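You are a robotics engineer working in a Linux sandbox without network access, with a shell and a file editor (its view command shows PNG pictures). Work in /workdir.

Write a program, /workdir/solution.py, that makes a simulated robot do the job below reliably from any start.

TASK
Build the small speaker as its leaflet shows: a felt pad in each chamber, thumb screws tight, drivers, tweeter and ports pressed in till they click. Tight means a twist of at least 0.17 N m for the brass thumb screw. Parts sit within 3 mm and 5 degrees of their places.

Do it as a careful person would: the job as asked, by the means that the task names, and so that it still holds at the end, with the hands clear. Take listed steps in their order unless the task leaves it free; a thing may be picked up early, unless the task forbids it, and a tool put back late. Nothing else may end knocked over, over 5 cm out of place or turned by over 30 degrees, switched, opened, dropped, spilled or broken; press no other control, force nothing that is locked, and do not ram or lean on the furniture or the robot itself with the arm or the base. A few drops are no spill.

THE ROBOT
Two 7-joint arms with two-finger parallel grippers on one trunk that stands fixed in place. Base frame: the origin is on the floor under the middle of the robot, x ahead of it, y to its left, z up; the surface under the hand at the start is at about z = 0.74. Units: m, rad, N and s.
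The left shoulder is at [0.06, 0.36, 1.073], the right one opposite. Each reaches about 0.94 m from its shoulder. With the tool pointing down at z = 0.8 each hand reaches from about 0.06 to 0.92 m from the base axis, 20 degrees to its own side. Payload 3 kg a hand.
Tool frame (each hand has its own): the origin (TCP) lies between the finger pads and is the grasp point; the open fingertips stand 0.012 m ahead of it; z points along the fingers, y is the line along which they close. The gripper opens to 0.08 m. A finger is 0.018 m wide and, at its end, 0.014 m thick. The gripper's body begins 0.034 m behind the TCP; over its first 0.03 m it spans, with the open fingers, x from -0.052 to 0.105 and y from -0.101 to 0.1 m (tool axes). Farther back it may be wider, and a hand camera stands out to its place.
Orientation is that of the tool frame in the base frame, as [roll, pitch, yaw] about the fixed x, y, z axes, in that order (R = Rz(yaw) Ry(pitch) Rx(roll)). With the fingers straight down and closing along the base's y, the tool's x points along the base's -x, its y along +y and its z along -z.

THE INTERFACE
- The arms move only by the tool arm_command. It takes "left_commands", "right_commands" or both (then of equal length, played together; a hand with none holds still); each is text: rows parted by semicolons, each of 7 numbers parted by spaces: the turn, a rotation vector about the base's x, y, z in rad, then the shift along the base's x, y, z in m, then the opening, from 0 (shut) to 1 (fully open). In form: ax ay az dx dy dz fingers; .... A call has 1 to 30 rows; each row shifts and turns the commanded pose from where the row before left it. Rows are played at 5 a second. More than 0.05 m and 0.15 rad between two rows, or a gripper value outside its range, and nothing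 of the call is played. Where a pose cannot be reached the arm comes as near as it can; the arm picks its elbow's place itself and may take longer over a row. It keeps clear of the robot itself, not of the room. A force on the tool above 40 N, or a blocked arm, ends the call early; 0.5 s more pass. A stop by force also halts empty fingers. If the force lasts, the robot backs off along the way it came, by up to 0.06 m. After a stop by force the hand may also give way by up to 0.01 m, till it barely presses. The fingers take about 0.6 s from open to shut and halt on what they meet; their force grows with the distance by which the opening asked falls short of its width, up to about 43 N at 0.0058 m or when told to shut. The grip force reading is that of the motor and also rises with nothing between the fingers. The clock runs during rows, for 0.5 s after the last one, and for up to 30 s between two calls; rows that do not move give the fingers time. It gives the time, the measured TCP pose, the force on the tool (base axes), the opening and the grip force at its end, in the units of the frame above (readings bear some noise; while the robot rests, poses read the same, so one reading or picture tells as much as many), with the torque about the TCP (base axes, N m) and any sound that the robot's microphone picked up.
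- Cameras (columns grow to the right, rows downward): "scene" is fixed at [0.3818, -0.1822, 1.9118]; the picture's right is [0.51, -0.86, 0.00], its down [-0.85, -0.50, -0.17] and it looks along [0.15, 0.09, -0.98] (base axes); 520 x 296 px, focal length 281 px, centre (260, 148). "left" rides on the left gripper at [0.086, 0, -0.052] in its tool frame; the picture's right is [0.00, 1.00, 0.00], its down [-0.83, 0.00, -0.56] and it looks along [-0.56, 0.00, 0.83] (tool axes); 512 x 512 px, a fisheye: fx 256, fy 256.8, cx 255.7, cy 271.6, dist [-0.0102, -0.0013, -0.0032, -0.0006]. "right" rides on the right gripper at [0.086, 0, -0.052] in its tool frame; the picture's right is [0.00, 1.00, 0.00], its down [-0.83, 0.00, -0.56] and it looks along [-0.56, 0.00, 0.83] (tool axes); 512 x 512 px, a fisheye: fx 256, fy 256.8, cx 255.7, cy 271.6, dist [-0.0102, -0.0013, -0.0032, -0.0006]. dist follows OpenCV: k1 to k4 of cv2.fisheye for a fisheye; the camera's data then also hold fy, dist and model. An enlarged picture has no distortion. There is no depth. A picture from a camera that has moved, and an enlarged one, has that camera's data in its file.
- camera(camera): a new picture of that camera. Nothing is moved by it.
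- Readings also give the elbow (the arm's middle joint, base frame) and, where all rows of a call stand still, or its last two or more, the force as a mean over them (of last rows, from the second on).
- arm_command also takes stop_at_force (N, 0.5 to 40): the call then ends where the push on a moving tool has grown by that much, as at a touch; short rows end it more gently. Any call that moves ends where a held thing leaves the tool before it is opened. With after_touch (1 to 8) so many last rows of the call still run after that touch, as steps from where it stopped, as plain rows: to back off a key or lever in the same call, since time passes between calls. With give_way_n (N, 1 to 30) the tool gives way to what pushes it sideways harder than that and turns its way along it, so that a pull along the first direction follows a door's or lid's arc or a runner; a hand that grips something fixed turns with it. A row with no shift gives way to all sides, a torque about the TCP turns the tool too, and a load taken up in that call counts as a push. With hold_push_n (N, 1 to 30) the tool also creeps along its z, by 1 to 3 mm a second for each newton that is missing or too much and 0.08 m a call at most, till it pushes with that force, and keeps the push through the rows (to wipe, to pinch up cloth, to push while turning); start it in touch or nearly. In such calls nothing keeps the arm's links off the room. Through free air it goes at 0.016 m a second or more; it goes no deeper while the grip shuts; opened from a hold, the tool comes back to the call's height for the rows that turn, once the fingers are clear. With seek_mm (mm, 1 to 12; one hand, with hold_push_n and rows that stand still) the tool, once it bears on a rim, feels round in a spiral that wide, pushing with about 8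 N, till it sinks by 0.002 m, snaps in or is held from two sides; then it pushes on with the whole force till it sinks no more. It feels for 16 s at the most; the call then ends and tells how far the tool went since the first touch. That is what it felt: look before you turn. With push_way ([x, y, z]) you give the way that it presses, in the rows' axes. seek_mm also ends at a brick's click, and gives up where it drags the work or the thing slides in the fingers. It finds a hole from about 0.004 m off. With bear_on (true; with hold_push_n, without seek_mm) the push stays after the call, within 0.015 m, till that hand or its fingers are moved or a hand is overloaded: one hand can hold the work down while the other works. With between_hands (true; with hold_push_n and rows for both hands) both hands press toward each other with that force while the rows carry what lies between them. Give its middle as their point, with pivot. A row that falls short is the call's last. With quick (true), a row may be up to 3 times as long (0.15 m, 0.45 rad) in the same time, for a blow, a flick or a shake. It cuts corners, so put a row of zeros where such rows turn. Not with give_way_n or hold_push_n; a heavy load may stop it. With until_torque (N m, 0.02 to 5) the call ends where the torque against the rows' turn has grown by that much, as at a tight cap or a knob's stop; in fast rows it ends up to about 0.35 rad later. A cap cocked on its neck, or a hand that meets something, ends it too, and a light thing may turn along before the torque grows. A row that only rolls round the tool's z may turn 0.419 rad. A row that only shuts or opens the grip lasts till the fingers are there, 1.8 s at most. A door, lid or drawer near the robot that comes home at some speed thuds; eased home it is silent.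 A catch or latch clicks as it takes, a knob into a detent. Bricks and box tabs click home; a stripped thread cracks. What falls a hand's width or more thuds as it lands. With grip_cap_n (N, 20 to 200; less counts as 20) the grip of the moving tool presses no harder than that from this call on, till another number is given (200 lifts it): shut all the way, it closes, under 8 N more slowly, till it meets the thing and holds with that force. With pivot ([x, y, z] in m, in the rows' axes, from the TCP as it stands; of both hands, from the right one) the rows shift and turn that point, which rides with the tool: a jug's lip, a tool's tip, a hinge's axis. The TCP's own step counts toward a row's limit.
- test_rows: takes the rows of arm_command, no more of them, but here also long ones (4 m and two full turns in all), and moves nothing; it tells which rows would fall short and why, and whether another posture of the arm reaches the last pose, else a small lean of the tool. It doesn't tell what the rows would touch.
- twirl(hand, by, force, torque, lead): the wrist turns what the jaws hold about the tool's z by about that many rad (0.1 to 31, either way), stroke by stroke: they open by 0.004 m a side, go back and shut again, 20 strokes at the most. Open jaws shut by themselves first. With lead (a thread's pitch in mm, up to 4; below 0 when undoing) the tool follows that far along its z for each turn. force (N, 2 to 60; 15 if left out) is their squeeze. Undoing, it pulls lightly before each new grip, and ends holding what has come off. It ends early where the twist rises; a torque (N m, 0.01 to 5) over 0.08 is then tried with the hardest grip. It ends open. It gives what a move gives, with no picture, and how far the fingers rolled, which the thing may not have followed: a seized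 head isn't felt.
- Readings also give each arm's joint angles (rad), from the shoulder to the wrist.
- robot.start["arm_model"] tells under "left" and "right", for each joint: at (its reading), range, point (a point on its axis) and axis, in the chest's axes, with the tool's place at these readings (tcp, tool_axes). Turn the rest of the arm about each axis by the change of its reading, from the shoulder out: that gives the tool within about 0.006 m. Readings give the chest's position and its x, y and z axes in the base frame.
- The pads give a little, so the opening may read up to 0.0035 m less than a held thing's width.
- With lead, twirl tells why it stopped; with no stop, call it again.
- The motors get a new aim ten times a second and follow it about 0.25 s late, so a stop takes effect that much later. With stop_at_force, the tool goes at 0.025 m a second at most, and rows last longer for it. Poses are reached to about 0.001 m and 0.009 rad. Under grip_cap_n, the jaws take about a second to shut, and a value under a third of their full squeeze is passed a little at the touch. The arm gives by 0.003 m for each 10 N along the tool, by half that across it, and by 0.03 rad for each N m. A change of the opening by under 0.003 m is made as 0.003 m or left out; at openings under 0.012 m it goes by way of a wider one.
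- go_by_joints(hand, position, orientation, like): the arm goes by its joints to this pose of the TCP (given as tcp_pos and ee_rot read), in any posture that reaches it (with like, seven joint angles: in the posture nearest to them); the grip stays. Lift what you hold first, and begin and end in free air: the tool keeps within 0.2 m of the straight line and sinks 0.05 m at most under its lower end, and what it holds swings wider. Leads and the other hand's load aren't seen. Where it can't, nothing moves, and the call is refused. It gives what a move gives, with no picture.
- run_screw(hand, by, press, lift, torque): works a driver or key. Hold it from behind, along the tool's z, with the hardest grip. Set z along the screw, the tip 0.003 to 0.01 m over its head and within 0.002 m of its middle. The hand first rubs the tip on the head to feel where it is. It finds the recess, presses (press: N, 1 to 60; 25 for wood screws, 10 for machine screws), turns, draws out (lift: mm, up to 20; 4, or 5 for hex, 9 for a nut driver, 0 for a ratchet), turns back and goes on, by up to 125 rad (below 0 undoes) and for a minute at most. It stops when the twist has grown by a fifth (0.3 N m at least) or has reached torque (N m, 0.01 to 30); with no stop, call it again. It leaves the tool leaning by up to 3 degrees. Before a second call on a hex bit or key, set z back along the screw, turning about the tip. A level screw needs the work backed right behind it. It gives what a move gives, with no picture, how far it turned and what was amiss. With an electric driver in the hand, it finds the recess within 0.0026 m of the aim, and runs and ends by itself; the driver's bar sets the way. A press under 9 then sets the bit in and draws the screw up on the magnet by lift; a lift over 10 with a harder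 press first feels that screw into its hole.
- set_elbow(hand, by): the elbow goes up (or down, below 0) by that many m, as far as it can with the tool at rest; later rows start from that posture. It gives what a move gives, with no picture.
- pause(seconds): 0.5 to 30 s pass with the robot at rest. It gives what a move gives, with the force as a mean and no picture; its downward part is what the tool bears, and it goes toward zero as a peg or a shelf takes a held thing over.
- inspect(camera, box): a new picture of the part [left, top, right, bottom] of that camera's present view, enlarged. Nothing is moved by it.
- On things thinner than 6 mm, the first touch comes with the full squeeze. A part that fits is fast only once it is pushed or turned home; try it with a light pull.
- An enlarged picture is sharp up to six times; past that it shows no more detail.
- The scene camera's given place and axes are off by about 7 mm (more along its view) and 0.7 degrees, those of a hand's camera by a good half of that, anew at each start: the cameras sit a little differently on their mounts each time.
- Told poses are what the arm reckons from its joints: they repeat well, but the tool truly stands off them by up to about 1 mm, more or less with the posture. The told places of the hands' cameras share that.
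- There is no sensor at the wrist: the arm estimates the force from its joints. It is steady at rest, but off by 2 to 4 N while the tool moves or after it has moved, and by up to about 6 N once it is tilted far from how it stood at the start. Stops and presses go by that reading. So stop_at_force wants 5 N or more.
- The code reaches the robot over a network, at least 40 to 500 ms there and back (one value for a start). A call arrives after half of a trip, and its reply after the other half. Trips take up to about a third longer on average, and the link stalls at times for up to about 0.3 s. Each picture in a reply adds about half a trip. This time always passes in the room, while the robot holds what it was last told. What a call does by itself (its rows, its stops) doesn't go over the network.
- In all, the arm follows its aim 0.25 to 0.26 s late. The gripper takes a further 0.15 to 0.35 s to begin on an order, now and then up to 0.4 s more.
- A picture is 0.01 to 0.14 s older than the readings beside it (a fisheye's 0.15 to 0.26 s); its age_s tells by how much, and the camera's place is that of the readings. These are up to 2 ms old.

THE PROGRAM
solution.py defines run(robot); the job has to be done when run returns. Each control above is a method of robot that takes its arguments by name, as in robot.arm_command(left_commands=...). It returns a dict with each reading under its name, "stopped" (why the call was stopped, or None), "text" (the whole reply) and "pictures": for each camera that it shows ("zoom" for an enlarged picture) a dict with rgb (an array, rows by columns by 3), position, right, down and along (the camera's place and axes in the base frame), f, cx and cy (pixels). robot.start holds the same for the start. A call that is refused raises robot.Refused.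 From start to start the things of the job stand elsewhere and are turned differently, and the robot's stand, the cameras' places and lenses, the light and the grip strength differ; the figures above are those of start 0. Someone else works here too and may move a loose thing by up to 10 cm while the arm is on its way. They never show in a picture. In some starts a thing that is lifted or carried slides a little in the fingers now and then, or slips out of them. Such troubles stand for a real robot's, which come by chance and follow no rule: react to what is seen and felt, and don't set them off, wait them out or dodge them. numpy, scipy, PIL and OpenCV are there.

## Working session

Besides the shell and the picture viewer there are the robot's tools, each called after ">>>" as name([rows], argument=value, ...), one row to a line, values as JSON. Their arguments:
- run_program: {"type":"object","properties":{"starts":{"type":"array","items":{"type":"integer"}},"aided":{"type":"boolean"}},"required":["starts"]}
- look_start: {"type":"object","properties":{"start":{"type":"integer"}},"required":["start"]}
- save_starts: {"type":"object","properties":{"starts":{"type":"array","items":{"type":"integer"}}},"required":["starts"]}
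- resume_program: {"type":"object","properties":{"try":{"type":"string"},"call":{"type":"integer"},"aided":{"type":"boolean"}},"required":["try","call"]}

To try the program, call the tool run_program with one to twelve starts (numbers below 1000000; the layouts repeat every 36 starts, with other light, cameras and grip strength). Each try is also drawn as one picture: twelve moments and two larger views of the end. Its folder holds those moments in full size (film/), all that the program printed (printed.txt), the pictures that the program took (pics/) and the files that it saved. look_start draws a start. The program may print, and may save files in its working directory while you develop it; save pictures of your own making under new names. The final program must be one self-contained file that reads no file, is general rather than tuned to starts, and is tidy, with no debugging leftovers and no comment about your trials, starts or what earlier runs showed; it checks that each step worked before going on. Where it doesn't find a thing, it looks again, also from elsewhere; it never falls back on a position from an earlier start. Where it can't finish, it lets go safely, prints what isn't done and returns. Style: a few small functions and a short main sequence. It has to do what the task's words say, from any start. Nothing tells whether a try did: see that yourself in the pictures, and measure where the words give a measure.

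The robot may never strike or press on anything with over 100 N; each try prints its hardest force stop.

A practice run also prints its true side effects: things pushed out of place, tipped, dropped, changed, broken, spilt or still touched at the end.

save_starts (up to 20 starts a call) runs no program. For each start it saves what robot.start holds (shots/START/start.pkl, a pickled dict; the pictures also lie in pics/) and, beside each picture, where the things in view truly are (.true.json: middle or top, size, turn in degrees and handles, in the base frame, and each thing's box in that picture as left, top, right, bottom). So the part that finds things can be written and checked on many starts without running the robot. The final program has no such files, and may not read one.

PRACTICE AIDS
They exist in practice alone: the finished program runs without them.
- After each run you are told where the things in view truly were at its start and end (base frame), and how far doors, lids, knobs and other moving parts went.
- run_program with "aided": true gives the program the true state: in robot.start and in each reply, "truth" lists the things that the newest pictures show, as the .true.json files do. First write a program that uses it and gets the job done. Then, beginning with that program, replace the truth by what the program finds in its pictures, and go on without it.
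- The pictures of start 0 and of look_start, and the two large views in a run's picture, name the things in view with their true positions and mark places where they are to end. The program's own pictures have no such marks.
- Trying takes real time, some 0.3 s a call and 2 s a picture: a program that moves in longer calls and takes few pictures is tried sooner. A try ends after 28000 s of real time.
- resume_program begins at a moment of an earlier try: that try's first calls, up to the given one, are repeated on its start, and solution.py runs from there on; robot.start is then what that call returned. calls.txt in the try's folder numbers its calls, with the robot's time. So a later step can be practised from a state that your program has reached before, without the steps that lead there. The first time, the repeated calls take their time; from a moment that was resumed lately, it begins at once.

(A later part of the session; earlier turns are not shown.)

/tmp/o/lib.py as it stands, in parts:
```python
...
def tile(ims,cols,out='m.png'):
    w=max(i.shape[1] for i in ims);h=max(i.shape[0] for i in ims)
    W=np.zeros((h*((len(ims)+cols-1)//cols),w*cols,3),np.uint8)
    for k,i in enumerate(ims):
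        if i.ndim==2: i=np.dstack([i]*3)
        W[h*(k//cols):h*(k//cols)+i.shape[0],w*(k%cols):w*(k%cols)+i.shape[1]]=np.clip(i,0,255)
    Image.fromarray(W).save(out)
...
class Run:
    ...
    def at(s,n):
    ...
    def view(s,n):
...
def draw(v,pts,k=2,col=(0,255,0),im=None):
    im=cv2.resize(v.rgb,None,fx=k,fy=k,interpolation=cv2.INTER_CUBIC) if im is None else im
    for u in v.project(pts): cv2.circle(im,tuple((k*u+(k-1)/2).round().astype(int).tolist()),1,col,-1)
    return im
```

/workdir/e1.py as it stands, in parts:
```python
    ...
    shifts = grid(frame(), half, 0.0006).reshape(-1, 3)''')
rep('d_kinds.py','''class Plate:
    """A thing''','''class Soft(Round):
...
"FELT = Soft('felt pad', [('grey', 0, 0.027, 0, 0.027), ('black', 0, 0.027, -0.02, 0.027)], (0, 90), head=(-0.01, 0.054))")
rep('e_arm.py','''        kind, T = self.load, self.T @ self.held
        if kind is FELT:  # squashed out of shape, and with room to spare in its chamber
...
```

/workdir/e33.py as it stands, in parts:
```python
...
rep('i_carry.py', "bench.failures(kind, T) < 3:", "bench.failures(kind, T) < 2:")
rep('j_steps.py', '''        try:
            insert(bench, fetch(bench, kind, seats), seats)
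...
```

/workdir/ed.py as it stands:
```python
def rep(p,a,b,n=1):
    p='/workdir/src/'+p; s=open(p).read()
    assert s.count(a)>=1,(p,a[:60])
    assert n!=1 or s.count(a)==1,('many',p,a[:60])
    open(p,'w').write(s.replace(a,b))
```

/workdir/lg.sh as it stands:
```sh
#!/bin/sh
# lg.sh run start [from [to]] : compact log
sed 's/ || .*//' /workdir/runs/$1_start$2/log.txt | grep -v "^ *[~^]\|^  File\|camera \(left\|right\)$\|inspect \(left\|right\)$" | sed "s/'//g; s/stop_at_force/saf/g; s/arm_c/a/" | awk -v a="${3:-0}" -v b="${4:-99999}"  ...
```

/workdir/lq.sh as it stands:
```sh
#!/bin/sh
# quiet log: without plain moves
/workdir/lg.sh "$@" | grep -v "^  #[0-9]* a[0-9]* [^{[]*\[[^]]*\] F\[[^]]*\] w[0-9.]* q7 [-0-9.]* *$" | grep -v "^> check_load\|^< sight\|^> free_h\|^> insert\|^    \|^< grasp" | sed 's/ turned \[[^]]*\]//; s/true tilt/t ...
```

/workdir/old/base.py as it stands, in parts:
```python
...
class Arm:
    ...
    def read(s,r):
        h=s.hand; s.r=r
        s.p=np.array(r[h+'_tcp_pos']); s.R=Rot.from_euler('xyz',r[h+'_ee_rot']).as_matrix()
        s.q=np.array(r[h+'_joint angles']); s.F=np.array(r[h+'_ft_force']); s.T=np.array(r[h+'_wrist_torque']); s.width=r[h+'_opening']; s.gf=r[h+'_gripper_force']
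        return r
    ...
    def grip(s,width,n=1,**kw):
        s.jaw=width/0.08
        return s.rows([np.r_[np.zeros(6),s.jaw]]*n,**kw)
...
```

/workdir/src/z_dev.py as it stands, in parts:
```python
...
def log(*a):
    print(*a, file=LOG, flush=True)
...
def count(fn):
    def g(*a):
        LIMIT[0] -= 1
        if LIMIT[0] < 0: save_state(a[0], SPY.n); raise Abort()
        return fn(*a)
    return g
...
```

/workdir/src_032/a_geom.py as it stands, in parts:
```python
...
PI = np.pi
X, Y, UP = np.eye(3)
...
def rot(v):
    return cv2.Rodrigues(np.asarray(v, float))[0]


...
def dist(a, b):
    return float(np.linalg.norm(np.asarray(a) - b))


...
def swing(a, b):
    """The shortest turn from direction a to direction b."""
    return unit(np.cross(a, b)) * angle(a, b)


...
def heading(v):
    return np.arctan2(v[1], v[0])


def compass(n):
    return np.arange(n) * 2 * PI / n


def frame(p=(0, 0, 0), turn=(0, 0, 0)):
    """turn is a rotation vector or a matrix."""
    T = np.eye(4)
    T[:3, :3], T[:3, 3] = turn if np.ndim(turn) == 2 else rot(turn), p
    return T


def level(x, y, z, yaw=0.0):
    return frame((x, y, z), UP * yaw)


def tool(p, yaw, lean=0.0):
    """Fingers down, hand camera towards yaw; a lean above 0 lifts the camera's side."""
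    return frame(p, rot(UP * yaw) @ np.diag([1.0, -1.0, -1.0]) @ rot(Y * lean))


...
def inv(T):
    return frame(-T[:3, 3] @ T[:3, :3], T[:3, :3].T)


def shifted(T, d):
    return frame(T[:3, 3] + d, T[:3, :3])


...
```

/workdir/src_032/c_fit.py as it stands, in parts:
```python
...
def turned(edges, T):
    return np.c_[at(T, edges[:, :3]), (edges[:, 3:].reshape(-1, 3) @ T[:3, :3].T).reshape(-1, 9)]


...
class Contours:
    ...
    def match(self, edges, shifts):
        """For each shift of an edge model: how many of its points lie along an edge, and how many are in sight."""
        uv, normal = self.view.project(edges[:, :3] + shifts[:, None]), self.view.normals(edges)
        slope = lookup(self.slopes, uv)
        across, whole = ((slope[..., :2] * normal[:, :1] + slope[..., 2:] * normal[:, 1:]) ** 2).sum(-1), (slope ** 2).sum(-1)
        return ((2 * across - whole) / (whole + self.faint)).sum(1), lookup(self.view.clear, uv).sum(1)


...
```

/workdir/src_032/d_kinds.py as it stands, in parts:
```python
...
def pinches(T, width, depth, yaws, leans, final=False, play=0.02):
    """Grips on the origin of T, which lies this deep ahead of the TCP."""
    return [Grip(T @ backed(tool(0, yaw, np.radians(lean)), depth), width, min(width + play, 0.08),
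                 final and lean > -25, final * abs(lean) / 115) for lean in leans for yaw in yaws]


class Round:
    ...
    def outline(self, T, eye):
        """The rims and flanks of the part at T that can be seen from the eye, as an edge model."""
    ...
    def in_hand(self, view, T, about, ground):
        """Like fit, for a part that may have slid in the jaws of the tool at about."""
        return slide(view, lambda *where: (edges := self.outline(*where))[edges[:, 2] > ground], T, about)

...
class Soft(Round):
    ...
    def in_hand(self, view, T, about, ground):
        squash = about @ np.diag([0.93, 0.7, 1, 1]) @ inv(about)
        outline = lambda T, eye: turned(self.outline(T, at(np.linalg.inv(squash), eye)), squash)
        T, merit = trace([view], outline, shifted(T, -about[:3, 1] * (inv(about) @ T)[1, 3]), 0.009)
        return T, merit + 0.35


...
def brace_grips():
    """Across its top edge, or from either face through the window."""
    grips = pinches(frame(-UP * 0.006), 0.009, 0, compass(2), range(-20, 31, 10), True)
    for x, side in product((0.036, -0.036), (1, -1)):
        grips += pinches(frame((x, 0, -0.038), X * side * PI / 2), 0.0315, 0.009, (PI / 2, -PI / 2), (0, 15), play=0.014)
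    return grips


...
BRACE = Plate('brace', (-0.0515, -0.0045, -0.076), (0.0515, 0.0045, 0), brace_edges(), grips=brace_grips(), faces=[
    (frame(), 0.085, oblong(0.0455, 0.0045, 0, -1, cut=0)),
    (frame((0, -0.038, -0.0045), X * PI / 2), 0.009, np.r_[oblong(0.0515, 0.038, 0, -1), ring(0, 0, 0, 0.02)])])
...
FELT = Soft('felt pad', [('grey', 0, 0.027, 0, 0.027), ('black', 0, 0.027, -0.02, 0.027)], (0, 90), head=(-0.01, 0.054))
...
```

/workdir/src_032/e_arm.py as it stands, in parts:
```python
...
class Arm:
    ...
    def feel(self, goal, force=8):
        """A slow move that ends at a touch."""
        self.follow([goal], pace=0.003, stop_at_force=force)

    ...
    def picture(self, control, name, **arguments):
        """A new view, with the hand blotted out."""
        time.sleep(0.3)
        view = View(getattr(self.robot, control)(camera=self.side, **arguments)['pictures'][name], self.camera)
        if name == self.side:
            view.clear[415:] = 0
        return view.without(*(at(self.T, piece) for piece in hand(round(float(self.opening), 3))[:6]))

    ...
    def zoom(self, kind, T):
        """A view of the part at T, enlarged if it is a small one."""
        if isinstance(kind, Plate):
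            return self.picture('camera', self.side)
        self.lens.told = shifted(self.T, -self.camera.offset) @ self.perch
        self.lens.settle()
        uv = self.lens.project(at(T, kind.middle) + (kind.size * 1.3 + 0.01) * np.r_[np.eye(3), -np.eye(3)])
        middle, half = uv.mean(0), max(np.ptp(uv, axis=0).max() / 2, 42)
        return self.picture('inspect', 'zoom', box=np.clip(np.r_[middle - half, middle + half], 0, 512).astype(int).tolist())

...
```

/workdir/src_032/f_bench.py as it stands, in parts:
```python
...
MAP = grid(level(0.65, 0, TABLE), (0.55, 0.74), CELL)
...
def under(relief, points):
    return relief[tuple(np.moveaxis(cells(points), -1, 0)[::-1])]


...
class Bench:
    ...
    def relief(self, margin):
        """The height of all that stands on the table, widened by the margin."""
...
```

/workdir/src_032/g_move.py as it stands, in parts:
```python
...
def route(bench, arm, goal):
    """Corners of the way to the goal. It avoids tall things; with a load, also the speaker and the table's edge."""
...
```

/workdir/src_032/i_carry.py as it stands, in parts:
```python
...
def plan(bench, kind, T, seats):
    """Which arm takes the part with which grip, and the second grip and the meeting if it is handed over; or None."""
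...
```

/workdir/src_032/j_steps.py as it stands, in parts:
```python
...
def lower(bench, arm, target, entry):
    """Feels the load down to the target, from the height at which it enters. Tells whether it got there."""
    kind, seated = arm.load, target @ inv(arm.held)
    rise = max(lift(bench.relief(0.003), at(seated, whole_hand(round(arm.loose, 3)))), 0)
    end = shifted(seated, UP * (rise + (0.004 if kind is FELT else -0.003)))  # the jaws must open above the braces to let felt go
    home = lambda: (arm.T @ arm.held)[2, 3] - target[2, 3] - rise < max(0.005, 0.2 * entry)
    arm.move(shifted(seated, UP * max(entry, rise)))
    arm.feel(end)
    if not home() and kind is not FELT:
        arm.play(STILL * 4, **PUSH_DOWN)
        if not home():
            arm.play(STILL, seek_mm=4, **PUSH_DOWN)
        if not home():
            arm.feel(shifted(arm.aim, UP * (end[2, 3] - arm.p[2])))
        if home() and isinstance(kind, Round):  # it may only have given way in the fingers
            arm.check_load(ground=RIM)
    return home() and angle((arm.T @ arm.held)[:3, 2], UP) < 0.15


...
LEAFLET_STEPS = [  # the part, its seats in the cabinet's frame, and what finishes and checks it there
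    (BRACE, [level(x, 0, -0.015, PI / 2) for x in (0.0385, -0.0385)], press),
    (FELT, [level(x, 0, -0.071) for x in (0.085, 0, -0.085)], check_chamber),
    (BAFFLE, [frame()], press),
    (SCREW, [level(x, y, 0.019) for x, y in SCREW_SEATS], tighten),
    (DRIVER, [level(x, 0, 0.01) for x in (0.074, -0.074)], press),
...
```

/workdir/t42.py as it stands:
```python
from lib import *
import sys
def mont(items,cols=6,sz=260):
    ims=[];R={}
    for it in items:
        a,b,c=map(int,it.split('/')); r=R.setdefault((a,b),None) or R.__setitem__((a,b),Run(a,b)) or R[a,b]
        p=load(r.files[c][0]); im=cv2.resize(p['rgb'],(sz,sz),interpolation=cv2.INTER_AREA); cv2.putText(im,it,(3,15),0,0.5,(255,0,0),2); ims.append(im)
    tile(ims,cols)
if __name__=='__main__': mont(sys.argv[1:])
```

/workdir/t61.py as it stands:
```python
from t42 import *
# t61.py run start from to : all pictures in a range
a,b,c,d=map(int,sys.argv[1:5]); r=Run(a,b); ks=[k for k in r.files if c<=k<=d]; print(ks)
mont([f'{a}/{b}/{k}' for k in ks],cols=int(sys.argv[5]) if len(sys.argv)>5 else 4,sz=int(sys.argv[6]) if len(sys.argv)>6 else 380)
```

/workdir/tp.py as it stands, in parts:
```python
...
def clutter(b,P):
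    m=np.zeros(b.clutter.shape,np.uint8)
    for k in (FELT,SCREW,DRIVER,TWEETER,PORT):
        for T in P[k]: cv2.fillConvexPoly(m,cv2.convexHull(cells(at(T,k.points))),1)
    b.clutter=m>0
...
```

```bash
cd /workdir && W=210 ./lq.sh 032 33 | sed -n '/after call 361/,/finished/p' | grep -v "^  #[0-9]* \(camera\|inspect\)" | head -24; grep "best_found leaflet" runs/032_start33/log.txt | cut -c1-120; grep -h "felt merit" runs/032_*/log.txt | sed 's/.*merit //' | paste - - - | head -14; python t61.py 32 33 355 361 3 500
```

```text
> fetch ===== thumb screw (1 to go) after call 361
< search 3s thumb screw 1.12 [ 0.903 -0.21   0.75 ] t90 | 0.62 [ 0.822 -0.279  0.809] t70
< locate 4s [ 0.9029 -0.2103  0.7505] yaw 41.9 tilt 90 
< plan 6s right final False w 0 lean 14 cam -140
  fit pick thumb screw merit 0.94 moved [1.9 1.5 0. ] 
  #371 a10 t1583.7 R p[0.8722,-0.2247,0.7553] F[0.1,-1.1,1.6] w0.0303 q7 -0.515 {saf: 8} 
  #373 a12 t1588.0 R p[0.8717,-0.2245,0.7845] F[-0.7,-1.3,0.5] w0.0034 q7 -0.504 {saf: 15} 
> lay_down 
> go_by_joints right [-0.047  1.082  0.342  0.984 -0.204  0.906 -0.492] -> [ 0.1325  1.0066  0.0155  0.9916  0.1433  0.9401 -0.6311]
  #375 go_by t1592.2 R p[0.8723,-0.2254,0.9045] F[-0.8,-1.0,-0.4] w0.0034 q7 -0.628  
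  #377 a9 t1600.1 R p[0.4801,-0.3201,0.7553] F[-1.0,-1.0,1.0] w0.0034 q7 -1.761 {saf: 6} 
< search 2s thumb screw 1.00 [ 0.481 -0.284  0.75 ] t90 | 0.58 [ 0.378 -0.294  0.74 ] t180
< locate 5s [ 0.4811 -0.2835  0.7505] yaw 50.6 tilt 90 
< plan 1s right final False w 0.005 lean 0 cam -89 meet [0.66  0.28  0.872] giver lean 45 cam -90 taker lean 45 cam 90
  fit pick thumb screw merit 0.94 moved [0.  2.2 0. ] 
  #388 a10 t1626.6 R p[0.4813,-0.3096,0.7545] F[-0.3,0.1,1.0] w0.0255 q7 -0.935 {saf: 8} 
  #390 a12 t1630.9 R p[0.4814,-0.3092,0.7836] F[-1.0,-1.2,-0.1] w0.0031 q7 -1.025 {saf: 15} 
> hand_over 
< slide 5s merit 0.31 moved [ 0.4 -1.6 -2.7] turned 1
< check_load 5s False held [-0.0261 -0.      0.0041] z [-1.     0.007  0.002] 
  #395 a8 t1651.8 L p[0.6627,0.2808,0.8725] F[-0.5,-2.6,2.2] w0.0425 q7 -2.358 {saf: 8} 
> go_by_joints right [-0.274  0.78   0.976  1.831 -0.056  0.476 -0.84 ] -> [ 0.3735  0.4375  0.189   1.8327  0.7752  0.681  -1.2978]
  #401 go_by t1662.5 R p[0.6155,0.0532,0.9202] F[-2.7,0.0,0.7] w0.0252 q7 -1.066  
  #402 go_by t1664.0 R p[0.6265,0.0431,0.9753] F[-3.7,-1.7,1.4] w0.0252 q7 -1.299  
> best_found leaflet [(0.86, '[0.8361 0.0399 0.7405] yaw 90.0 tilt 0'), (0.42, '[ 0.8374 -0.0936  0.74  ] yaw 90.2 tilt 
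> best_found leaflet [(0.69, '[0.7812 0.7705 0.7406] yaw 90.1 tilt 0'), (0.32, '[0.7636 0.5604 0.7402] yaw 179.4 tilt 0'
0.60 moved [-4.2 -0.4  0. ]	0.62 moved [-6.1  2.1 -0.1]	0.58 moved [-4.8 -2.4  0.9]
0.84 moved [-0.6  1.2  0. ]	0.68 moved [7.4 3.9 4.3]	0.52 moved [-12.3  -1.3   0.1]
0.60 moved [-4.1  2.8 -0. ]	0.64 moved [0.3 3.  0. ]	0.57 moved [-9.2 -0.2  1.6]
0.64 moved [-1.8 -1.8  0. ]	0.62 moved [-4.2 -0.9 -0. ]	0.58 moved [ 1.1  0.6 -0. ]
0.60 moved [-5.5 -1.5 -0. ]	0.63 moved [-0.4  0.5  0. ]	0.49 moved [-4.2  1.7  0. ]
0.65 moved [-0.   0.3  0. ]	0.57 moved [-5.8  0.5  0.1]	0.58 moved [ 3.9  0.5 -0. ]
0.58 moved [-4.1  0.6 -0. ]	0.69 moved [ 0.  -1.1  0. ]	0.51 moved [-0.3  0.3  0.1]
0.67 moved [-4.1 -0.6  0. ]	0.64 moved [-2.3  0.9  0. ]	0.64 moved [ 0.2 -0.4 -0. ]
0.63 moved [2.2 1.2 0. ]	0.79 moved [0.9 2.2 0. ]	0.55 moved [-8.5 -1.3 -0.1]
0.76 moved [-0.4 -0.7  0. ]	0.62 moved [-4.7 -1.9 -0. ]	0.58 moved [-5.1  0.6 -0. ]
0.64 moved [-2.  -2.1  0. ]	0.67 moved [-0.1 -0.1  0. ]	0.66 moved [-3.4 -0.1  0. ]
[356, 358, 360]
```

View /workdir/m.png

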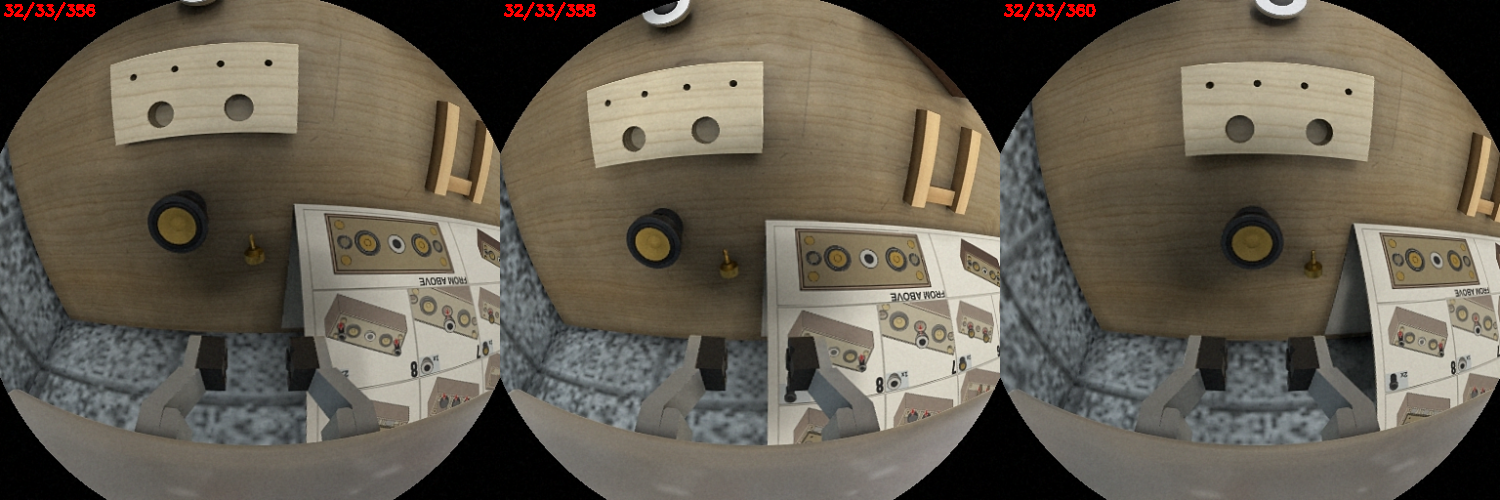

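```bash
cd /workdir && cat > t104.py <<'EOF'
from lib import *
out=[];ims=[]
for s in (30,31,32,33,35,39,40,42,44,55,56):
    R=Run(32,s); held=None
    for i,l in enumerate(R.log):
        if m:=re.match(r'< grasp \S+ held \[(.*?)\] z \[(.*?)\]',l): held=frame(np.array(m[1].split(),float),rot(swing(UP,np.array(m[2].split(),float))))
        if m:=re.match(r'  #(\d+) camera',l): nc=int(m[1])
        if m:=re.match(r'  #(\d+) inspect',l): nz=int(m[1])
        if 'felt merit' in l:
            R.at(nc); a,z=R.view(nc),R.view(nz); T=a.tool@held
            A,ma=FELT.in_hand(a,T,a.tool,0); Z,mz=FELT.in_hand(z,z.tool@held,z.tool,0)
            out.append((*((inv(a.tool)@A-held)[:2,3]*1000),ma,*((inv(z.tool)@Z-held)[:2,3]*1000),mz))
            if abs(out[-1][0]-out[-1][3])>2 and len(ims)<8:
                S=z.tool@np.diag([.93,.7,1,1])@inv(z.tool); ol=lambda T: turned(FELT.outline(T,at(np.linalg.inv(S),z.eye)),S)[:,:3]
                ims.append(cv2.resize(draw(z,ol(z.tool@inv(a.tool)@A),1,(255,0,0),draw(z,ol(Z),1)),(375,375)))
o=np.array(out); print(np.median(o,0)); print((o[:,3]-o[:,0]).round(1)); print(o[:,2].round(2)); tile(ims,4)
EOF
python t104.py; cat > t105.py <<'EOF'
from lib import *
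D={}
for f in sorted(glob.glob('runs/029*/log.txt')+glob.glob('runs/032*/log.txt')):
    for l in open(f):
        if m:=re.match(r'> fetch ===== ([a-z ]+) \(',l): kind=m[1]
        if m:=re.match(r'< lower \S+ True part \[(.*?)\] target \[(.*?)\]',l): dz=float(m[1].split()[2])-float(m[2].split()[2]); last=(kind,dz)
        if l.startswith('< finished') and last: D.setdefault((last[0],'True' in l),[]).append(round(last[1]*1000,1)); last=None
for k,v in sorted(D.items()): print(k,len(v),np.sort(v)[[0,len(v)//2]],np.sort(v)[-7:])
EOF
python t105.py
```

```text
[-0.7336 -0.7809  0.7292 -1.7629 -0.0679  0.6152]
[-0.9 -3.2 -3.1 -0.  -2.2 -5.5 -3.3 -2.  -6.4 -1.9 -2.4  1.2 -5.9 -0.8 -1.3 -3.5 -2.6 -1.9 -2.6 -2.4 -2.8 -0.3 -1.   1.5 -1.7 -1.7 -7.2  0.4 -3.6 -4.  -2.5 -3.  -5.2]
[0.78 0.8  0.6  0.65 0.64 0.49 0.78 0.67 0.75 0.77 0.81 0.74 0.72 0.7  0.71 0.73 0.73 0.69 0.71 0.89 0.79 0.86 0.81 0.67 0.66 0.6  0.59 0.76 0.72 0.67 0.84 0.88 0.8 ]
('baffle', False) 1 [4.7 4.7] [4.7]
('baffle', True) 22 [-3.7  0.9] [1.2 1.3 1.9 2.  3.  3.2 4.2]
('brace', True) 47 [-1.4  0.3] [ 1.1  1.2  1.2  1.3  2.8  6.4 15.7]
('driver', True) 42 [0.6 2.9] [4.9 5.4 6.  6.4 6.9 7.5 7.8]
('felt pad', True) 69 [67.7 74.3] [76.8 79.  85.7 86.5 89.5 90.4 91. ]
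('port', True) 42 [ 5.7 13.6] [20.5 20.5 20.6 22.8 23.4 26.9 27.5]
('thumb screw', True) 89 [-0.2  0.8] [1.7 1.7 1.8 1.9 2.3 3.1 3.9]
('tweeter', True) 21 [1.4 2.4] [2.7 2.9 3.  3.  3.1 3.3 3.5]
```

View /workdir/m.png

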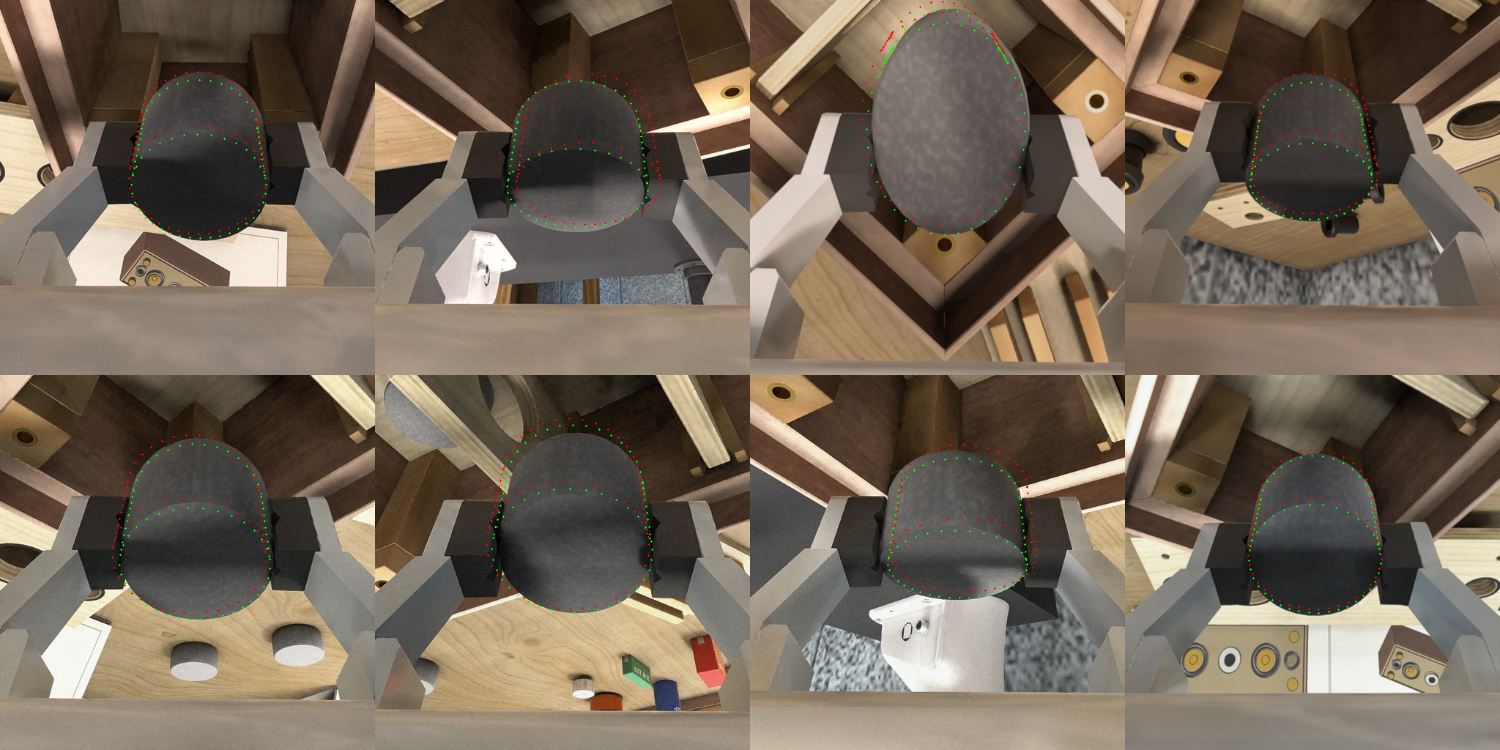

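```bash
cd /workdir && cat > t106.py <<'EOF'
from lib import *
for f in sorted(glob.glob('runs/029*/log.txt')+glob.glob('runs/032*/log.txt')):
    L=open(f).read().split('\n')
    for i,l in enumerate(L):
        if m:=re.match(r'> fetch ===== ([a-z ]+) \(',l): kind=m[1]
        if (m:=re.match(r'< lower \S+ (True|False) part \[(.*?)\] target \[(.*?)\]',l)) and kind=='baffle':
            dz=float(m[2].split()[2])-float(m[3].split()[2])
            if dz>0.0018 or dz<-0.002 or m[1]=='False':
                print(f[5:16],l[:100]); 
                for k in L[i-4:i]+[k for k in L[i:i+20] if 'hover' in k or 'stop_at' in k][:2]: print('     ',k.split('||')[0][:170].replace('stop_at_force','saf'))
EOF
python t106.py
```

```text
029_start18 < lower 0s False part [ 0.4557 -0.034   0.847 ] target [ 0.4554 -0.033   0.8404]
        #185 arm_c8 t538.4 L p[0.4243,-0.0433,0.8536] F[-0.7,1.4,-1.1] w0.0339 q7 -0.051 {'saf': 8} ['stopped in row 4 (left hand): TOUCH'] 
        #186 arm_c8 t540.7 L p[0.4243,-0.0434,0.8536] F[-1.9,2.5,5.3] w0.0336 q7 -0.049 {'hold_push_n': 8,'push_way': [0,0,-1]}  
        #187 arm_c2 t543.8 L p[0.4232,-0.043,0.8476] F[-1.1,-0.5,-1.6] w0.0339 q7 -0.026 {'seek_mm': 4,'hold_push_n': 8,'push_way': [0,0,-1]} ['the left tool went since the fir
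        #188 arm_c5 t545.1 L p[0.4233,-0.0433,0.8477] F[-0.6,-0.3,-2.6] w0.0339 q7 -0.024 {'saf': 8} ['stopped in row 3 (left hand): TOUCH'] 
        #194 arm_c8 t554.9 L p[0.4236,-0.0422,0.8418] F[-1.0,0.3,-2.3] w0.0339 q7 -0.031 {'saf': 8} ['stopped in row 8 (left hand): TOUCH'] 
        fit hover baffle merit 0.86 moved [-0.  -0.1 -0. ] turned [ 0. -0.  0.] 
029_start19 < lower 0s True part [0.5823 0.0506 0.8441] target [0.5826 0.0502 0.8399]
      < check_load 0s True held [0.0017 0.0332 0.0033] z [ 0.086 -0.001 -0.996] 
        #165 arm_c2 t471.6 L p[0.5831,0.0165,0.8606] F[0.5,0.6,-1.2] w0.0338 q7 0.592   
        #166 arm_c8 t473.6 L p[0.5836,0.0165,0.8499] F[0.8,1.2,-1.6] w0.0338 q7 0.592 {'saf': 8} ['stopped in row 6 (left hand): TOUCH'] 
        #167 arm_c8 t475.9 L p[0.584,0.0165,0.8474] F[1.8,2.1,3.3] w0.0338 q7 0.597 {'hold_push_n': 8,'push_way': [0,0,-1]}  
        fit hover baffle merit 0.84 moved [0.  0.1 0. ] turned [-0.1  0.1 -0. ] 
        #173 arm_c11 t486.7 L p[0.5789,0.0818,0.8523] F[-0.7,0.6,1.8] w0.0 q7 0.513 {'saf': 6} ['stopped in row 8 (left hand): TOUCH'] 
029_start24 < lower 0s True part [0.5958 0.0102 0.8432] target [0.5959 0.009  0.84  ]
        #260 arm_c2 t792.2 L p[0.5943,-0.0242,0.8615] F[-1.5,-1.8,-2.1] w0.0335 q7 0.824   
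        #261 arm_c8 t793.8 L p[0.5948,-0.0246,0.8584] F[-1.1,-1.6,-3.1] w0.0335 q7 0.824 {'saf': 8} ['stopped in row 4 (left hand): TOUCH'] 
        #262 arm_c8 t796.3 L p[0.5947,-0.0248,0.8545] F[-0.2,-1.2,6.1] w0.0335 q7 0.819 {'hold_push_n': 8,'push_way': [0,0,-1]}  
        #263 arm_c2 t801.4 L p[0.5952,-0.0226,0.8471] F[-0.8,-1.5,-1.7] w0.0335 q7 0.855 {'seek_mm': 4,'hold_push_n': 8,'push_way': [0,0,-1]} ['the left tool went since the fir
        fit hover baffle merit 0.89 moved [-0.  -0.   0.1] turned [-0. -0. -0.] 
        #269 arm_c11 t813.7 L p[0.5953,0.0432,0.8529] F[-1.4,-2.5,0.8] w0.0 q7 0.733 {'saf': 6} ['stopped in row 9 (left hand): TOUCH'] 
029_start25 < lower 0s True part [0.4838 0.0365 0.8367] target [0.4915 0.0341 0.8404]
        #165 arm_c2 t483.3 L p[0.4618,0.0198,0.8575] F[-1.0,-0.7,-1.2] w0.0338 q7 -0.223   
        #166 arm_c8 t485.3 L p[0.4623,0.02,0.8477] F[1.3,-0.5,-0.3] w0.0338 q7 -0.199 {'saf': 8} ['stopped in row 7 (left hand): TOUCH'] 
        #167 arm_c8 t487.6 L p[0.4628,0.0199,0.8471] F[0.2,-0.2,6.7] w0.0338 q7 -0.199 {'hold_push_n': 8,'push_way': [0,0,-1]}  
        #168 arm_c2 t504.4 L p[0.4539,0.0225,0.8401] F[5.7,0.3,2.2] w0.0342 q7 -0.279 {'seek_mm': 4,'hold_push_n': 8,'push_way': [0,0,-1]} ['the left tool went since the first 
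        fit hover baffle merit 0.84 moved [-0.1 -0.   0. ] turned [ 0. -0.  0.] 
        #175 arm_c11 t516.8 L p[0.5146,0.0509,0.8528] F[-0.6,-0.5,-0.6] w0.0 q7 -0.274 {'saf': 6} ['stopped in row 9 (left hand): TOUCH'] 
029_start27 < lower 0s False part [ 0.4545 -0.0226  0.846 ] target [ 0.4553 -0.0207  0.8405]
        #174 arm_c8 t512.7 L p[0.4885,-0.0317,0.8545] F[-0.8,-1.3,-0.3] w0.0339 q7 -1.105 {'saf': 8} ['stopped in row 4 (left hand): TOUCH'] 
        #175 arm_c8 t515.0 L p[0.4889,-0.0321,0.8543] F[-1.5,0.3,7.0] w0.0339 q7 -1.103 {'hold_push_n': 8,'push_way': [0,0,-1]}  
        #176 arm_c2 t519.0 L p[0.4864,-0.031,0.8481] F[-0.2,-2.9,1.2] w0.0339 q7 -1.108 {'seek_mm': 4,'hold_push_n': 8,'push_way': [0,0,-1]} ['the left tool went since the firs
        #177 arm_c5 t520.2 L p[0.4866,-0.0311,0.848] F[-0.3,-1.7,-0.3] w0.0339 q7 -1.11 {'saf': 8} ['stopped in row 3 (left hand): TOUCH'] 
        #183 arm_c8 t529.3 L p[0.4877,-0.0294,0.8419] F[-0.1,-0.2,5.3] w0.0339 q7 -1.004 {'saf': 8}  
        fit hover baffle merit 0.93 moved [-0.  0. -0.] turned [ 0.1 -0.1  0. ] 
029_start29 < lower 0s False part [0.5819 0.0271 0.8465] target [0.5844 0.0255 0.8401]
        #167 arm_c8 t465.8 L p[0.5815,-0.0097,0.8554] F[0.0,-1.3,-1.1] w0.0339 q7 0.82 {'saf': 8} ['stopped in row 4 (left hand): TOUCH'] 
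        #168 arm_c8 t468.1 L p[0.5817,-0.0099,0.8553] F[-1.7,-0.1,5.2] w0.0339 q7 0.822 {'hold_push_n': 8,'push_way': [0,0,-1]}  
        #169 arm_c2 t472.8 L p[0.5804,-0.0071,0.8491] F[-0.3,-1.5,0.7] w0.0339 q7 0.798 {'seek_mm': 4,'hold_push_n': 8,'push_way': [0,0,-1]} ['the left tool went since the firs
        #170 arm_c5 t474.1 L p[0.5807,-0.0071,0.8491] F[0.0,-1.0,0.4] w0.0339 q7 0.796 {'saf': 8} ['stopped in row 3 (left hand): TOUCH'] 
        #176 arm_c8 t483.2 L p[0.5838,-0.0091,0.8432] F[0.6,-1.1,1.0] w0.0339 q7 0.862 {'saf': 8} ['stopped in row 8 (left hand): TOUCH'] 
        fit hover baffle merit 0.84 moved [0.1 0.2 0. ] turned [-0.  0. -0.] 
032_start31 < lower 0s False part [ 0.5502 -0.0006  0.846 ] target [ 0.5501 -0.0003  0.8403]
        #170 arm_c8 t466.0 R p[0.5585,-0.0337,0.855] F[-0.9,0.2,-0.5] w0.0336 q7 0.74 {'saf': 8} ['stopped in row 4 (right hand): TOUCH'] 
        #171 arm_c8 t468.2 R p[0.5586,-0.0337,0.8549] F[-2.2,-1.2,5.3] w0.0336 q7 0.74 {'hold_push_n': 8,'push_way': [0,0,-1]}  
        #172 arm_c2 t471.2 R p[0.5584,-0.0331,0.8486] F[-1.3,0.9,0.3] w0.0339 q7 0.763 {'seek_mm': 4,'hold_push_n': 8,'push_way': [0,0,-1]} ['the right tool went since the firs
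        #173 arm_c4 t472.4 R p[0.5585,-0.0332,0.8483] F[-1.8,0.1,-1.6] w0.0339 q7 0.761 {'saf': 8} ['stopped in row 3 (right hand): TOUCH'] 
        #179 arm_c8 t481.2 R p[0.5582,-0.0329,0.843] F[-0.2,0.6,-2.1] w0.0336 q7 0.733 {'saf': 8} ['stopped in row 8 (right hand): TOUCH'] 
        fit hover baffle merit 0.93 moved [ 0.  -0.   0.1] turned [-0.  0.  0.] 
032_start35 < lower 0s True part [ 0.436  -0.0009  0.8433] target [ 0.4353 -0.0021  0.8403]
      < check_load 0s True held [-0.0021 -0.0333  0.001 ] z [-0.002  0.002 -1.   ] 
        #175 arm_c2 t502.8 L p[0.4691,-0.0001,0.8577] F[1.0,0.4,-2.2] w0.0337 q7 -0.403   
        #176 arm_c8 t504.1 L p[0.4695,0.0003,0.854] F[2.3,0.7,-1.7] w0.0337 q7 -0.4 {'saf': 8} ['stopped in row 4 (left hand): TOUCH'] 
        #177 arm_c8 t506.4 L p[0.4689,-0.0003,0.8445] F[1.2,-2.9,-2.1] w0.0337 q7 -0.386 {'hold_push_n': 8,'push_way': [0,0,-1]}  
        fit hover baffle merit 0.93 moved [-0.1  0.   0. ] turned [ 0.1 -0.  -0. ] 
        #183 arm_c11 t514.9 L p[0.4018,-0.002,0.8524] F[0.0,0.2,1.4] w0.0 q7 -0.318 {'saf': 6} ['stopped in row 9 (left hand): TOUCH'] 
032_start39 < lower 0s True part [0.5049 0.1411 0.8422] target [0.5054 0.1413 0.8402]
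        #164 arm_c2 t458.2 L p[0.4733,0.1394,0.8539] F[0.2,-1.8,-1.5] w0.034 q7 -0.88   
        #165 arm_c8 t459.4 L p[0.4732,0.1391,0.8532] F[-0.9,-2.0,-1.6] w0.034 q7 -0.88 {'saf': 8} ['stopped in row 3 (left hand): TOUCH'] 
        #166 arm_c8 t461.7 L p[0.4736,0.139,0.8524] F[-0.4,-0.9,4.3] w0.0339 q7 -0.895 {'hold_push_n': 8,'push_way': [0,0,-1]}  
        #167 arm_c2 t464.3 L p[0.4729,0.1393,0.8411] F[-0.2,-0.8,-3.1] w0.0341 q7 -0.815 {'seek_mm': 4,'hold_push_n': 8,'push_way': [0,0,-1]} ['the left tool went since the fir
        fit hover baffle merit 0.88 moved [-0.   0.1 -0.1] turned [ 0. -0.  0.] 
        #173 arm_c11 t474.9 L p[0.542,0.1421,0.8517] F[0.1,-0.7,0.6] w0.0 q7 -1.114 {'saf': 6} ['stopped in row 10 (left hand): TOUCH'] 
032_start55 < lower 0s True part [0.5824 0.0496 0.8451] target [0.5813 0.0484 0.8404]
      < check_load 0s True held [0.0001 0.0302 0.0001] z [ 0.079 -0.009 -0.997] 
        #169 arm_c2 t457.4 L p[0.5829,0.0175,0.8545] F[-1.2,3.1,-2.2] w0.0341 q7 0.531   
        #170 arm_c8 t459.4 L p[0.5835,0.0176,0.8456] F[0.2,1.0,-1.7] w0.0342 q7 0.538 {'saf': 8} ['stopped in row 6 (left hand): TOUCH'] 
        #171 arm_c8 t461.6 L p[0.5836,0.0176,0.8452] F[-3.8,3.4,5.4] w0.0342 q7 0.538 {'hold_push_n': 8,'push_way': [0,0,-1]}  
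        fit hover baffle merit 0.38 moved [ 0.1 -0.   0.2] turned [-0. -0. -0.] 
        #181 arm_c11 t481.5 L p[0.5824,0.0815,0.8606] F[0.1,1.6,-1.0] w0.0 q7 0.463 {'saf': 6} ['stopped in row 7 (left hand): TOUCH'] 
032_start56 < lower 0s True part [0.4814 0.0251 0.842 ] target [0.4809 0.0213 0.8401]
        #167 arm_c2 t493.7 L p[0.4484,0.0089,0.8587] F[-0.2,0.1,-1.2] w0.0339 q7 -0.129   
        #168 arm_c8 t495.5 L p[0.449,0.0086,0.8506] F[0.8,-0.8,-1.9] w0.0339 q7 -0.126 {'saf': 8} ['stopped in row 5 (left hand): TOUCH'] 
        #169 arm_c8 t497.9 L p[0.449,0.0084,0.8504] F[0.2,1.9,5.1] w0.0339 q7 -0.122 {'hold_push_n': 8,'push_way': [0,0,-1]}  
        #170 arm_c2 t503.6 L p[0.4513,0.0122,0.8422] F[-2.6,-0.6,-0.1] w0.0342 q7 -0.016 {'seek_mm': 4,'hold_push_n': 8,'push_way': [0,0,-1]} ['the left tool went since the fir
        fit hover baffle merit 0.95 moved [ 0.1 -0.   0. ] turned [0. 0. 0.] 
        #176 arm_c11 t513.2 L p[0.5117,0.0351,0.8522] F[-0.9,0.4,1.7] w0.0 q7 -0.113 {'saf': 6} ['stopped in row 10 (left hand): TOUCH'] 
```

```bash
cd /workdir && for s in 31 39; do W=190 ./lq.sh 032 $s | grep -B32 "port does not go" | grep -v "^  #[0-9]* \(camera\|inspect\)" | grep "slide\|lower\|!!" ; echo; done; W=190 ./lq.sh 032 42 | grep -B7 -A6 "no room" | grep -v "^  #[0-9]* \(camera\|inspect\)"
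```

```text
< lower 0s False part [0.5048 0.1281 0.8894] target [0.5062 0.1257 0.8475]
< slide 2s merit 0.88 moved [ 0.8 -0.8 -1.5] turned 7
< slide 2s merit 0.91 moved [-1.2  0.  -0.2] turned 1
< lower 0s False part [0.5046 0.1256 0.8879] target [0.5048 0.124  0.8477]
< slide 3s merit 0.90 moved [ 0.4 -0.   0.4] turned 5
< lower 0s False part [0.5104 0.1262 0.8893] target [0.5082 0.126  0.8475]
< slide 2s merit 0.88 moved [-0.1  0.4 -0.2] turned 5
< lower 0s False part [0.5063 0.1268 0.8877] target [0.5065 0.1247 0.8474]
< slide 3s merit 0.94 moved [ 0.5 -0.4 -0.2] turned 1
< lower 0s False part [0.5073 0.1257 0.8878] target [0.5047 0.1259 0.8474]
!! insert: the port does not go into its seat

< slide 3s merit 0.92 moved [-0.8 -0.5 -1.5] turned 0
< slide 2s merit 0.86 moved [0.4 0.6 0.2] turned 2
< lower 0s False part [0.3717 0.1297 0.8805] target [0.3694 0.1228 0.8482]
< slide 2s merit 0.86 moved [ 0.8  0.4 -1.7] turned 10
< slide 3s merit 0.88 moved [ 0.2  0.  -0.2] turned 0
< slide 2s merit 0.80 moved [9.1 0.  0.5] turned 30
< lower 2s False part [0.37   0.1313 0.8627] target [0.3691 0.1226 0.8478]
!! insert: the port does not go into its seat

  #550 a10 t2168.3 R p[0.8417,-0.2562,0.7624] F[-1.4,-2.9,-1.9] w0.0535 q7 1.58 {saf: 8} 
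  #552 a12 t2173.3 R p[0.8422,-0.2558,0.7916] F[0.4,-0.4,-2.7] w0.0324 q7 1.595 {saf: 15} 
> lay_down 
> go_by_joints right [-0.379  0.899  0.552  1.581  0.202  0.599  0.595] -> [0.0405 0.7843 0.0431 1.5807 0.782  0.7164 0.1533]
  #554 go_by t2179.9 R p[0.7788,-0.2523,0.8374] F[-1.7,-1.1,-3.5] w0.0324 q7 0.161  
> go_by_joints right [-0.012  0.717  0.119  1.695  0.75   0.639 -0.209] -> [ 0.0498  0.6943  0.0498  1.7187  0.8213  0.6481 -0.3757]
  #556 go_by t2184.3 R p[0.7532,-0.2508,0.8455] F[-0.3,-1.9,-2.4] w0.0324 q7 -0.368  
!! glide: the right elbow has no room
> lay_down 
  #558 a9 t2192.4 R p[0.541,-0.2406,0.7642] F[-0.1,-2.9,1.2] w0.0324 q7 0.435 {saf: 6} 
> fetch ===== port (1 to go) after call 560
< search 1s port 1.24 [ 0.541 -0.24   0.757] t83 | 0.00 [ 0.533 -0.067  0.757] t83 | 0.00 [ 0.529 -0.094  0.792] t0
< locate 3s [ 0.5405 -0.2399  0.7575] yaw -4.9 tilt 83 
< plan 1s right final False w 0.024 lean 9 cam 136 meet [ 0.66  -0.08   0.876] giver lean 45 cam -90 taker lean 45 cam 90
```

```bash
cd /workdir && python - <<'EOF'
from ed import rep
rep('e_arm.py','''        if isinstance(kind, Plate):
            return self.picture('camera', self.side)''','''        if isinstance(kind, (Plate, Soft)):
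            return self.picture('camera', self.side)''')
rep('j_steps.py',"max(0.005, 0.2 * entry)","max(0.004, 0.2 * entry)")
EOF
cat > t107.py <<'EOF'
from lib import *
import time as tm
rng=np.random.default_rng(int(sys.argv[1])); res=[]
seats=LEAFLET_STEPS[0][1]
for s in [int(a) for a in sys.argv[2:]]:
    R=Run(32,s); b=R.at(0); a0=b.leads[BRACE].pop(0); b.clutter[np.linalg.norm(MAP[...,:2]-a0[:2,3],axis=2)<0.046]=False
    arm=b.arms[0]; arm.load=BRACE; arm.aim=tool(a0[:3,3],PI); rel=b.relief(0)
    corners=route(b,arm,tool(at(b.cabinet,seats[0][:3,3]),PI)); arm.load=None
    way=np.vstack([np.linspace(p,q,int(dist(p,q)/0.01)+2) for p,q in zip(corners,corners[1:])])
    n=0
    for _ in range(300):
        xy=way[rng.integers(len(way))]+rng.normal(0,0.04,2); T=level(*xy,0,rng.uniform(0,2*PI))@frame((0,-0.038,0.0045),X*PI/2)
        h=under(rel,at(T,BRACE.points)); 
        if h.max()>0.8 or (h>h.max()-0.002).mean()<0.6 or abs(h.max()-0.78)<1e-4: continue
        T=shifted(T,UP*h.max()); w=plan(b,BRACE,T,seats); n+=1
        res.append('NONE' if w is None else 'pass' if w[2] else 'lay'); c=at(T,BRACE.middle)
        if w is None: print(s,'NONE',c.round(3),'in cab frame',at(inv(b.cabinet),c)[:2].round(3),'yaw',np.degrees(heading((inv(b.cabinet)@T)[:3,0])).round())
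        if n==6: break
print({k:res.count(k) for k in set(res)})
EOF
(time python t107.py 0 30 31 32 33 34 35) > o1.txt 2>&1 & (python t107.py 1 39 40 42 44 55 56) > o2.txt 2>&1; wait; cat o1.txt o2.txt
```

```text
30 NONE [0.472 0.165 0.745] in cab frame [-0.039  0.138] yaw -89.0
31 NONE [0.663 0.142 0.745] in cab frame [ 0.11  -0.145] yaw -90.0
31 NONE [0.664 0.096 0.745] in cab frame [ 0.066 -0.134] yaw 151.0
32 NONE [0.387 0.262 0.745] in cab frame [ 0.059 -0.164] yaw -132.0
32 NONE [0.356 0.104 0.754] in cab frame [ 0.082 -0.005] yaw -176.0
32 NONE [0.385 0.245 0.745] in cab frame [ 0.059 -0.148] yaw -176.0
32 NONE [0.369 0.233 0.745] in cab frame [ 0.075 -0.135] yaw -34.0
33 NONE [0.455 0.097 0.754] in cab frame [ 0.047 -0.008] yaw -175.0
33 NONE [0.448 0.105 0.754] in cab frame [ 0.057 -0.012] yaw 177.0
33 NONE [0.48  0.081 0.754] in cab frame [ 0.018 -0.006] yaw 7.0
34 NONE [0.738 0.087 0.779] in cab frame [ 0.085 -0.148] yaw -34.0
34 NONE [0.764 0.116 0.779] in cab frame [ 0.114 -0.174] yaw 91.0
35 NONE [0.415 0.128 0.745] in cab frame [ 0.023 -0.129] yaw -27.0
35 NONE [0.429 0.133 0.745] in cab frame [ 0.009 -0.135] yaw -104.0
35 NONE [0.426 0.14  0.745] in cab frame [ 0.013 -0.142] yaw 48.0
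{'pass': 5, 'NONE': 15, 'lay': 11}

real	0m17.118s
user	0m16.829s
sys	0m0.161s
39 NONE [0.542 0.148 0.754] in cab frame [0.036 0.004] yaw 179.0
39 NONE [0.477 0.353 0.772] in cab frame [-0.02   0.212] yaw -27.0
39 NONE [0.639 0.283 0.745] in cab frame [0.139 0.135] yaw -178.0
40 NONE [0.451 0.229 0.745] in cab frame [0.161 0.14 ] yaw 45.0
42 NONE [0.472 0.241 0.745] in cab frame [ 0.118 -0.144] yaw 174.0
42 NONE [0.513 0.186 0.745] in cab frame [ 0.049 -0.135] yaw 151.0
42 NONE [0.51  0.189 0.745] in cab frame [ 0.054 -0.135] yaw -79.0
44 NONE [0.529 0.215 0.745] in cab frame [-0.036 -0.111] yaw -177.0
44 NONE [0.518 0.112 0.754] in cab frame [-0.028 -0.008] yaw -175.0
44 NONE [0.452 0.107 0.754] in cab frame [ 0.038 -0.001] yaw 173.0
55 NONE [0.736 0.144 0.779] in cab frame [ 0.09  -0.157] yaw 109.0
55 NONE [0.754 0.116 0.779] in cab frame [ 0.062 -0.174] yaw -120.0
56 NONE [0.442 0.183 0.745] in cab frame [0.022 0.165] yaw -138.0
56 NONE [0.485 0.178 0.745] in cab frame [0.06  0.144] yaw 44.0
{'pass': 10, 'NONE': 14, 'lay': 10}
```

```bash
cd /workdir && sed -n 60,138p src/a_geom.py | grep -A4 "def compass\|def tool\|def level\|def backed" ; python - <<'EOF'
from ed import rep
rep('d_kinds.py','''    """Across its top edge, or from either face through the window."""
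    grips = pinches(frame(-UP * 0.006), 0.009, 0, compass(2), range(-20, 31, 10), True)
    for x, side in product((0.036, -0.036), (1, -1)):
        grips += pinches(frame((x, 0, -0.038), X * side * PI / 2), 0.0315, 0.009, (PI / 2, -PI / 2), (0, 15), play=0.014)
    return grips''','''    """Across its top edge, or from either face between the window and an end, a corner or a long side."""
    grips = pinches(frame(-UP * 0.006), 0.009, 0, compass(2), range(-20, 31, 10), True)
    edges = cycle(((0.0515, 0), (0.059, 1), (0.038, 0.2), (0.059, 1)))  # how far from the middle, and the grip's cost
    for side, (turn, (edge, cost)) in product((1, -1), zip(compass(8), edges)):
        T = frame(-UP * 0.038, X * side * PI / 2) @ level(0, 0, 0, turn) @ frame(X * (edge + 0.02) / 2)
        grips += [grip._replace(cost=cost) for grip in pinches(T, edge - 0.02, 0.009, (PI / 2, -PI / 2), (0, 15, 30), play=0.014)]
    return grips''')
EOF
(time python t107.py 0 30 31 32 33 34 35) > o1.txt 2>&1 & (python t107.py 1 39 40 42 44 55 56) > o2.txt 2>&1; wait; cat o1.txt o2.txt
```

```text
def compass(n):
    return np.arange(n) * 2 * PI / n


def frame(p=(0, 0, 0), turn=(0, 0, 0)):
--
def level(x, y, z, yaw=0.0):
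    return frame((x, y, z), UP * yaw)


def tool(p, yaw, lean=0.0):
    """Fingers down, hand camera towards yaw; a lean above 0 lifts the camera's side."""
    return frame(p, rot(UP * yaw) @ np.diag([1.0, -1.0, -1.0]) @ rot(Y * lean))


--
def backed(T, d):
    return shifted(T, -d * T[:3, 2])


def nudged(T, x, about):
31 NONE [0.664 0.096 0.745] in cab frame [ 0.066 -0.134] yaw 151.0
32 NONE [0.356 0.104 0.754] in cab frame [ 0.082 -0.005] yaw -176.0
32 NONE [0.369 0.233 0.745] in cab frame [ 0.075 -0.135] yaw -34.0
33 NONE [0.455 0.097 0.754] in cab frame [ 0.047 -0.008] yaw -175.0
33 NONE [0.448 0.105 0.754] in cab frame [ 0.057 -0.012] yaw 177.0
33 NONE [0.48  0.081 0.754] in cab frame [ 0.018 -0.006] yaw 7.0
{'NONE': 6, 'lay': 16, 'pass': 9}

real	0m33.663s
user	0m33.264s
sys	0m0.120s
39 NONE [0.542 0.148 0.754] in cab frame [0.036 0.004] yaw 179.0
39 NONE [0.639 0.283 0.745] in cab frame [0.139 0.135] yaw -178.0
42 NONE [0.472 0.241 0.745] in cab frame [ 0.118 -0.144] yaw 174.0
44 NONE [0.529 0.215 0.745] in cab frame [-0.036 -0.111] yaw -177.0
44 NONE [0.518 0.112 0.754] in cab frame [-0.028 -0.008] yaw -175.0
44 NONE [0.452 0.107 0.754] in cab frame [ 0.038 -0.001] yaw 173.0
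{'pass': 11, 'lay': 17, 'NONE': 6}
```

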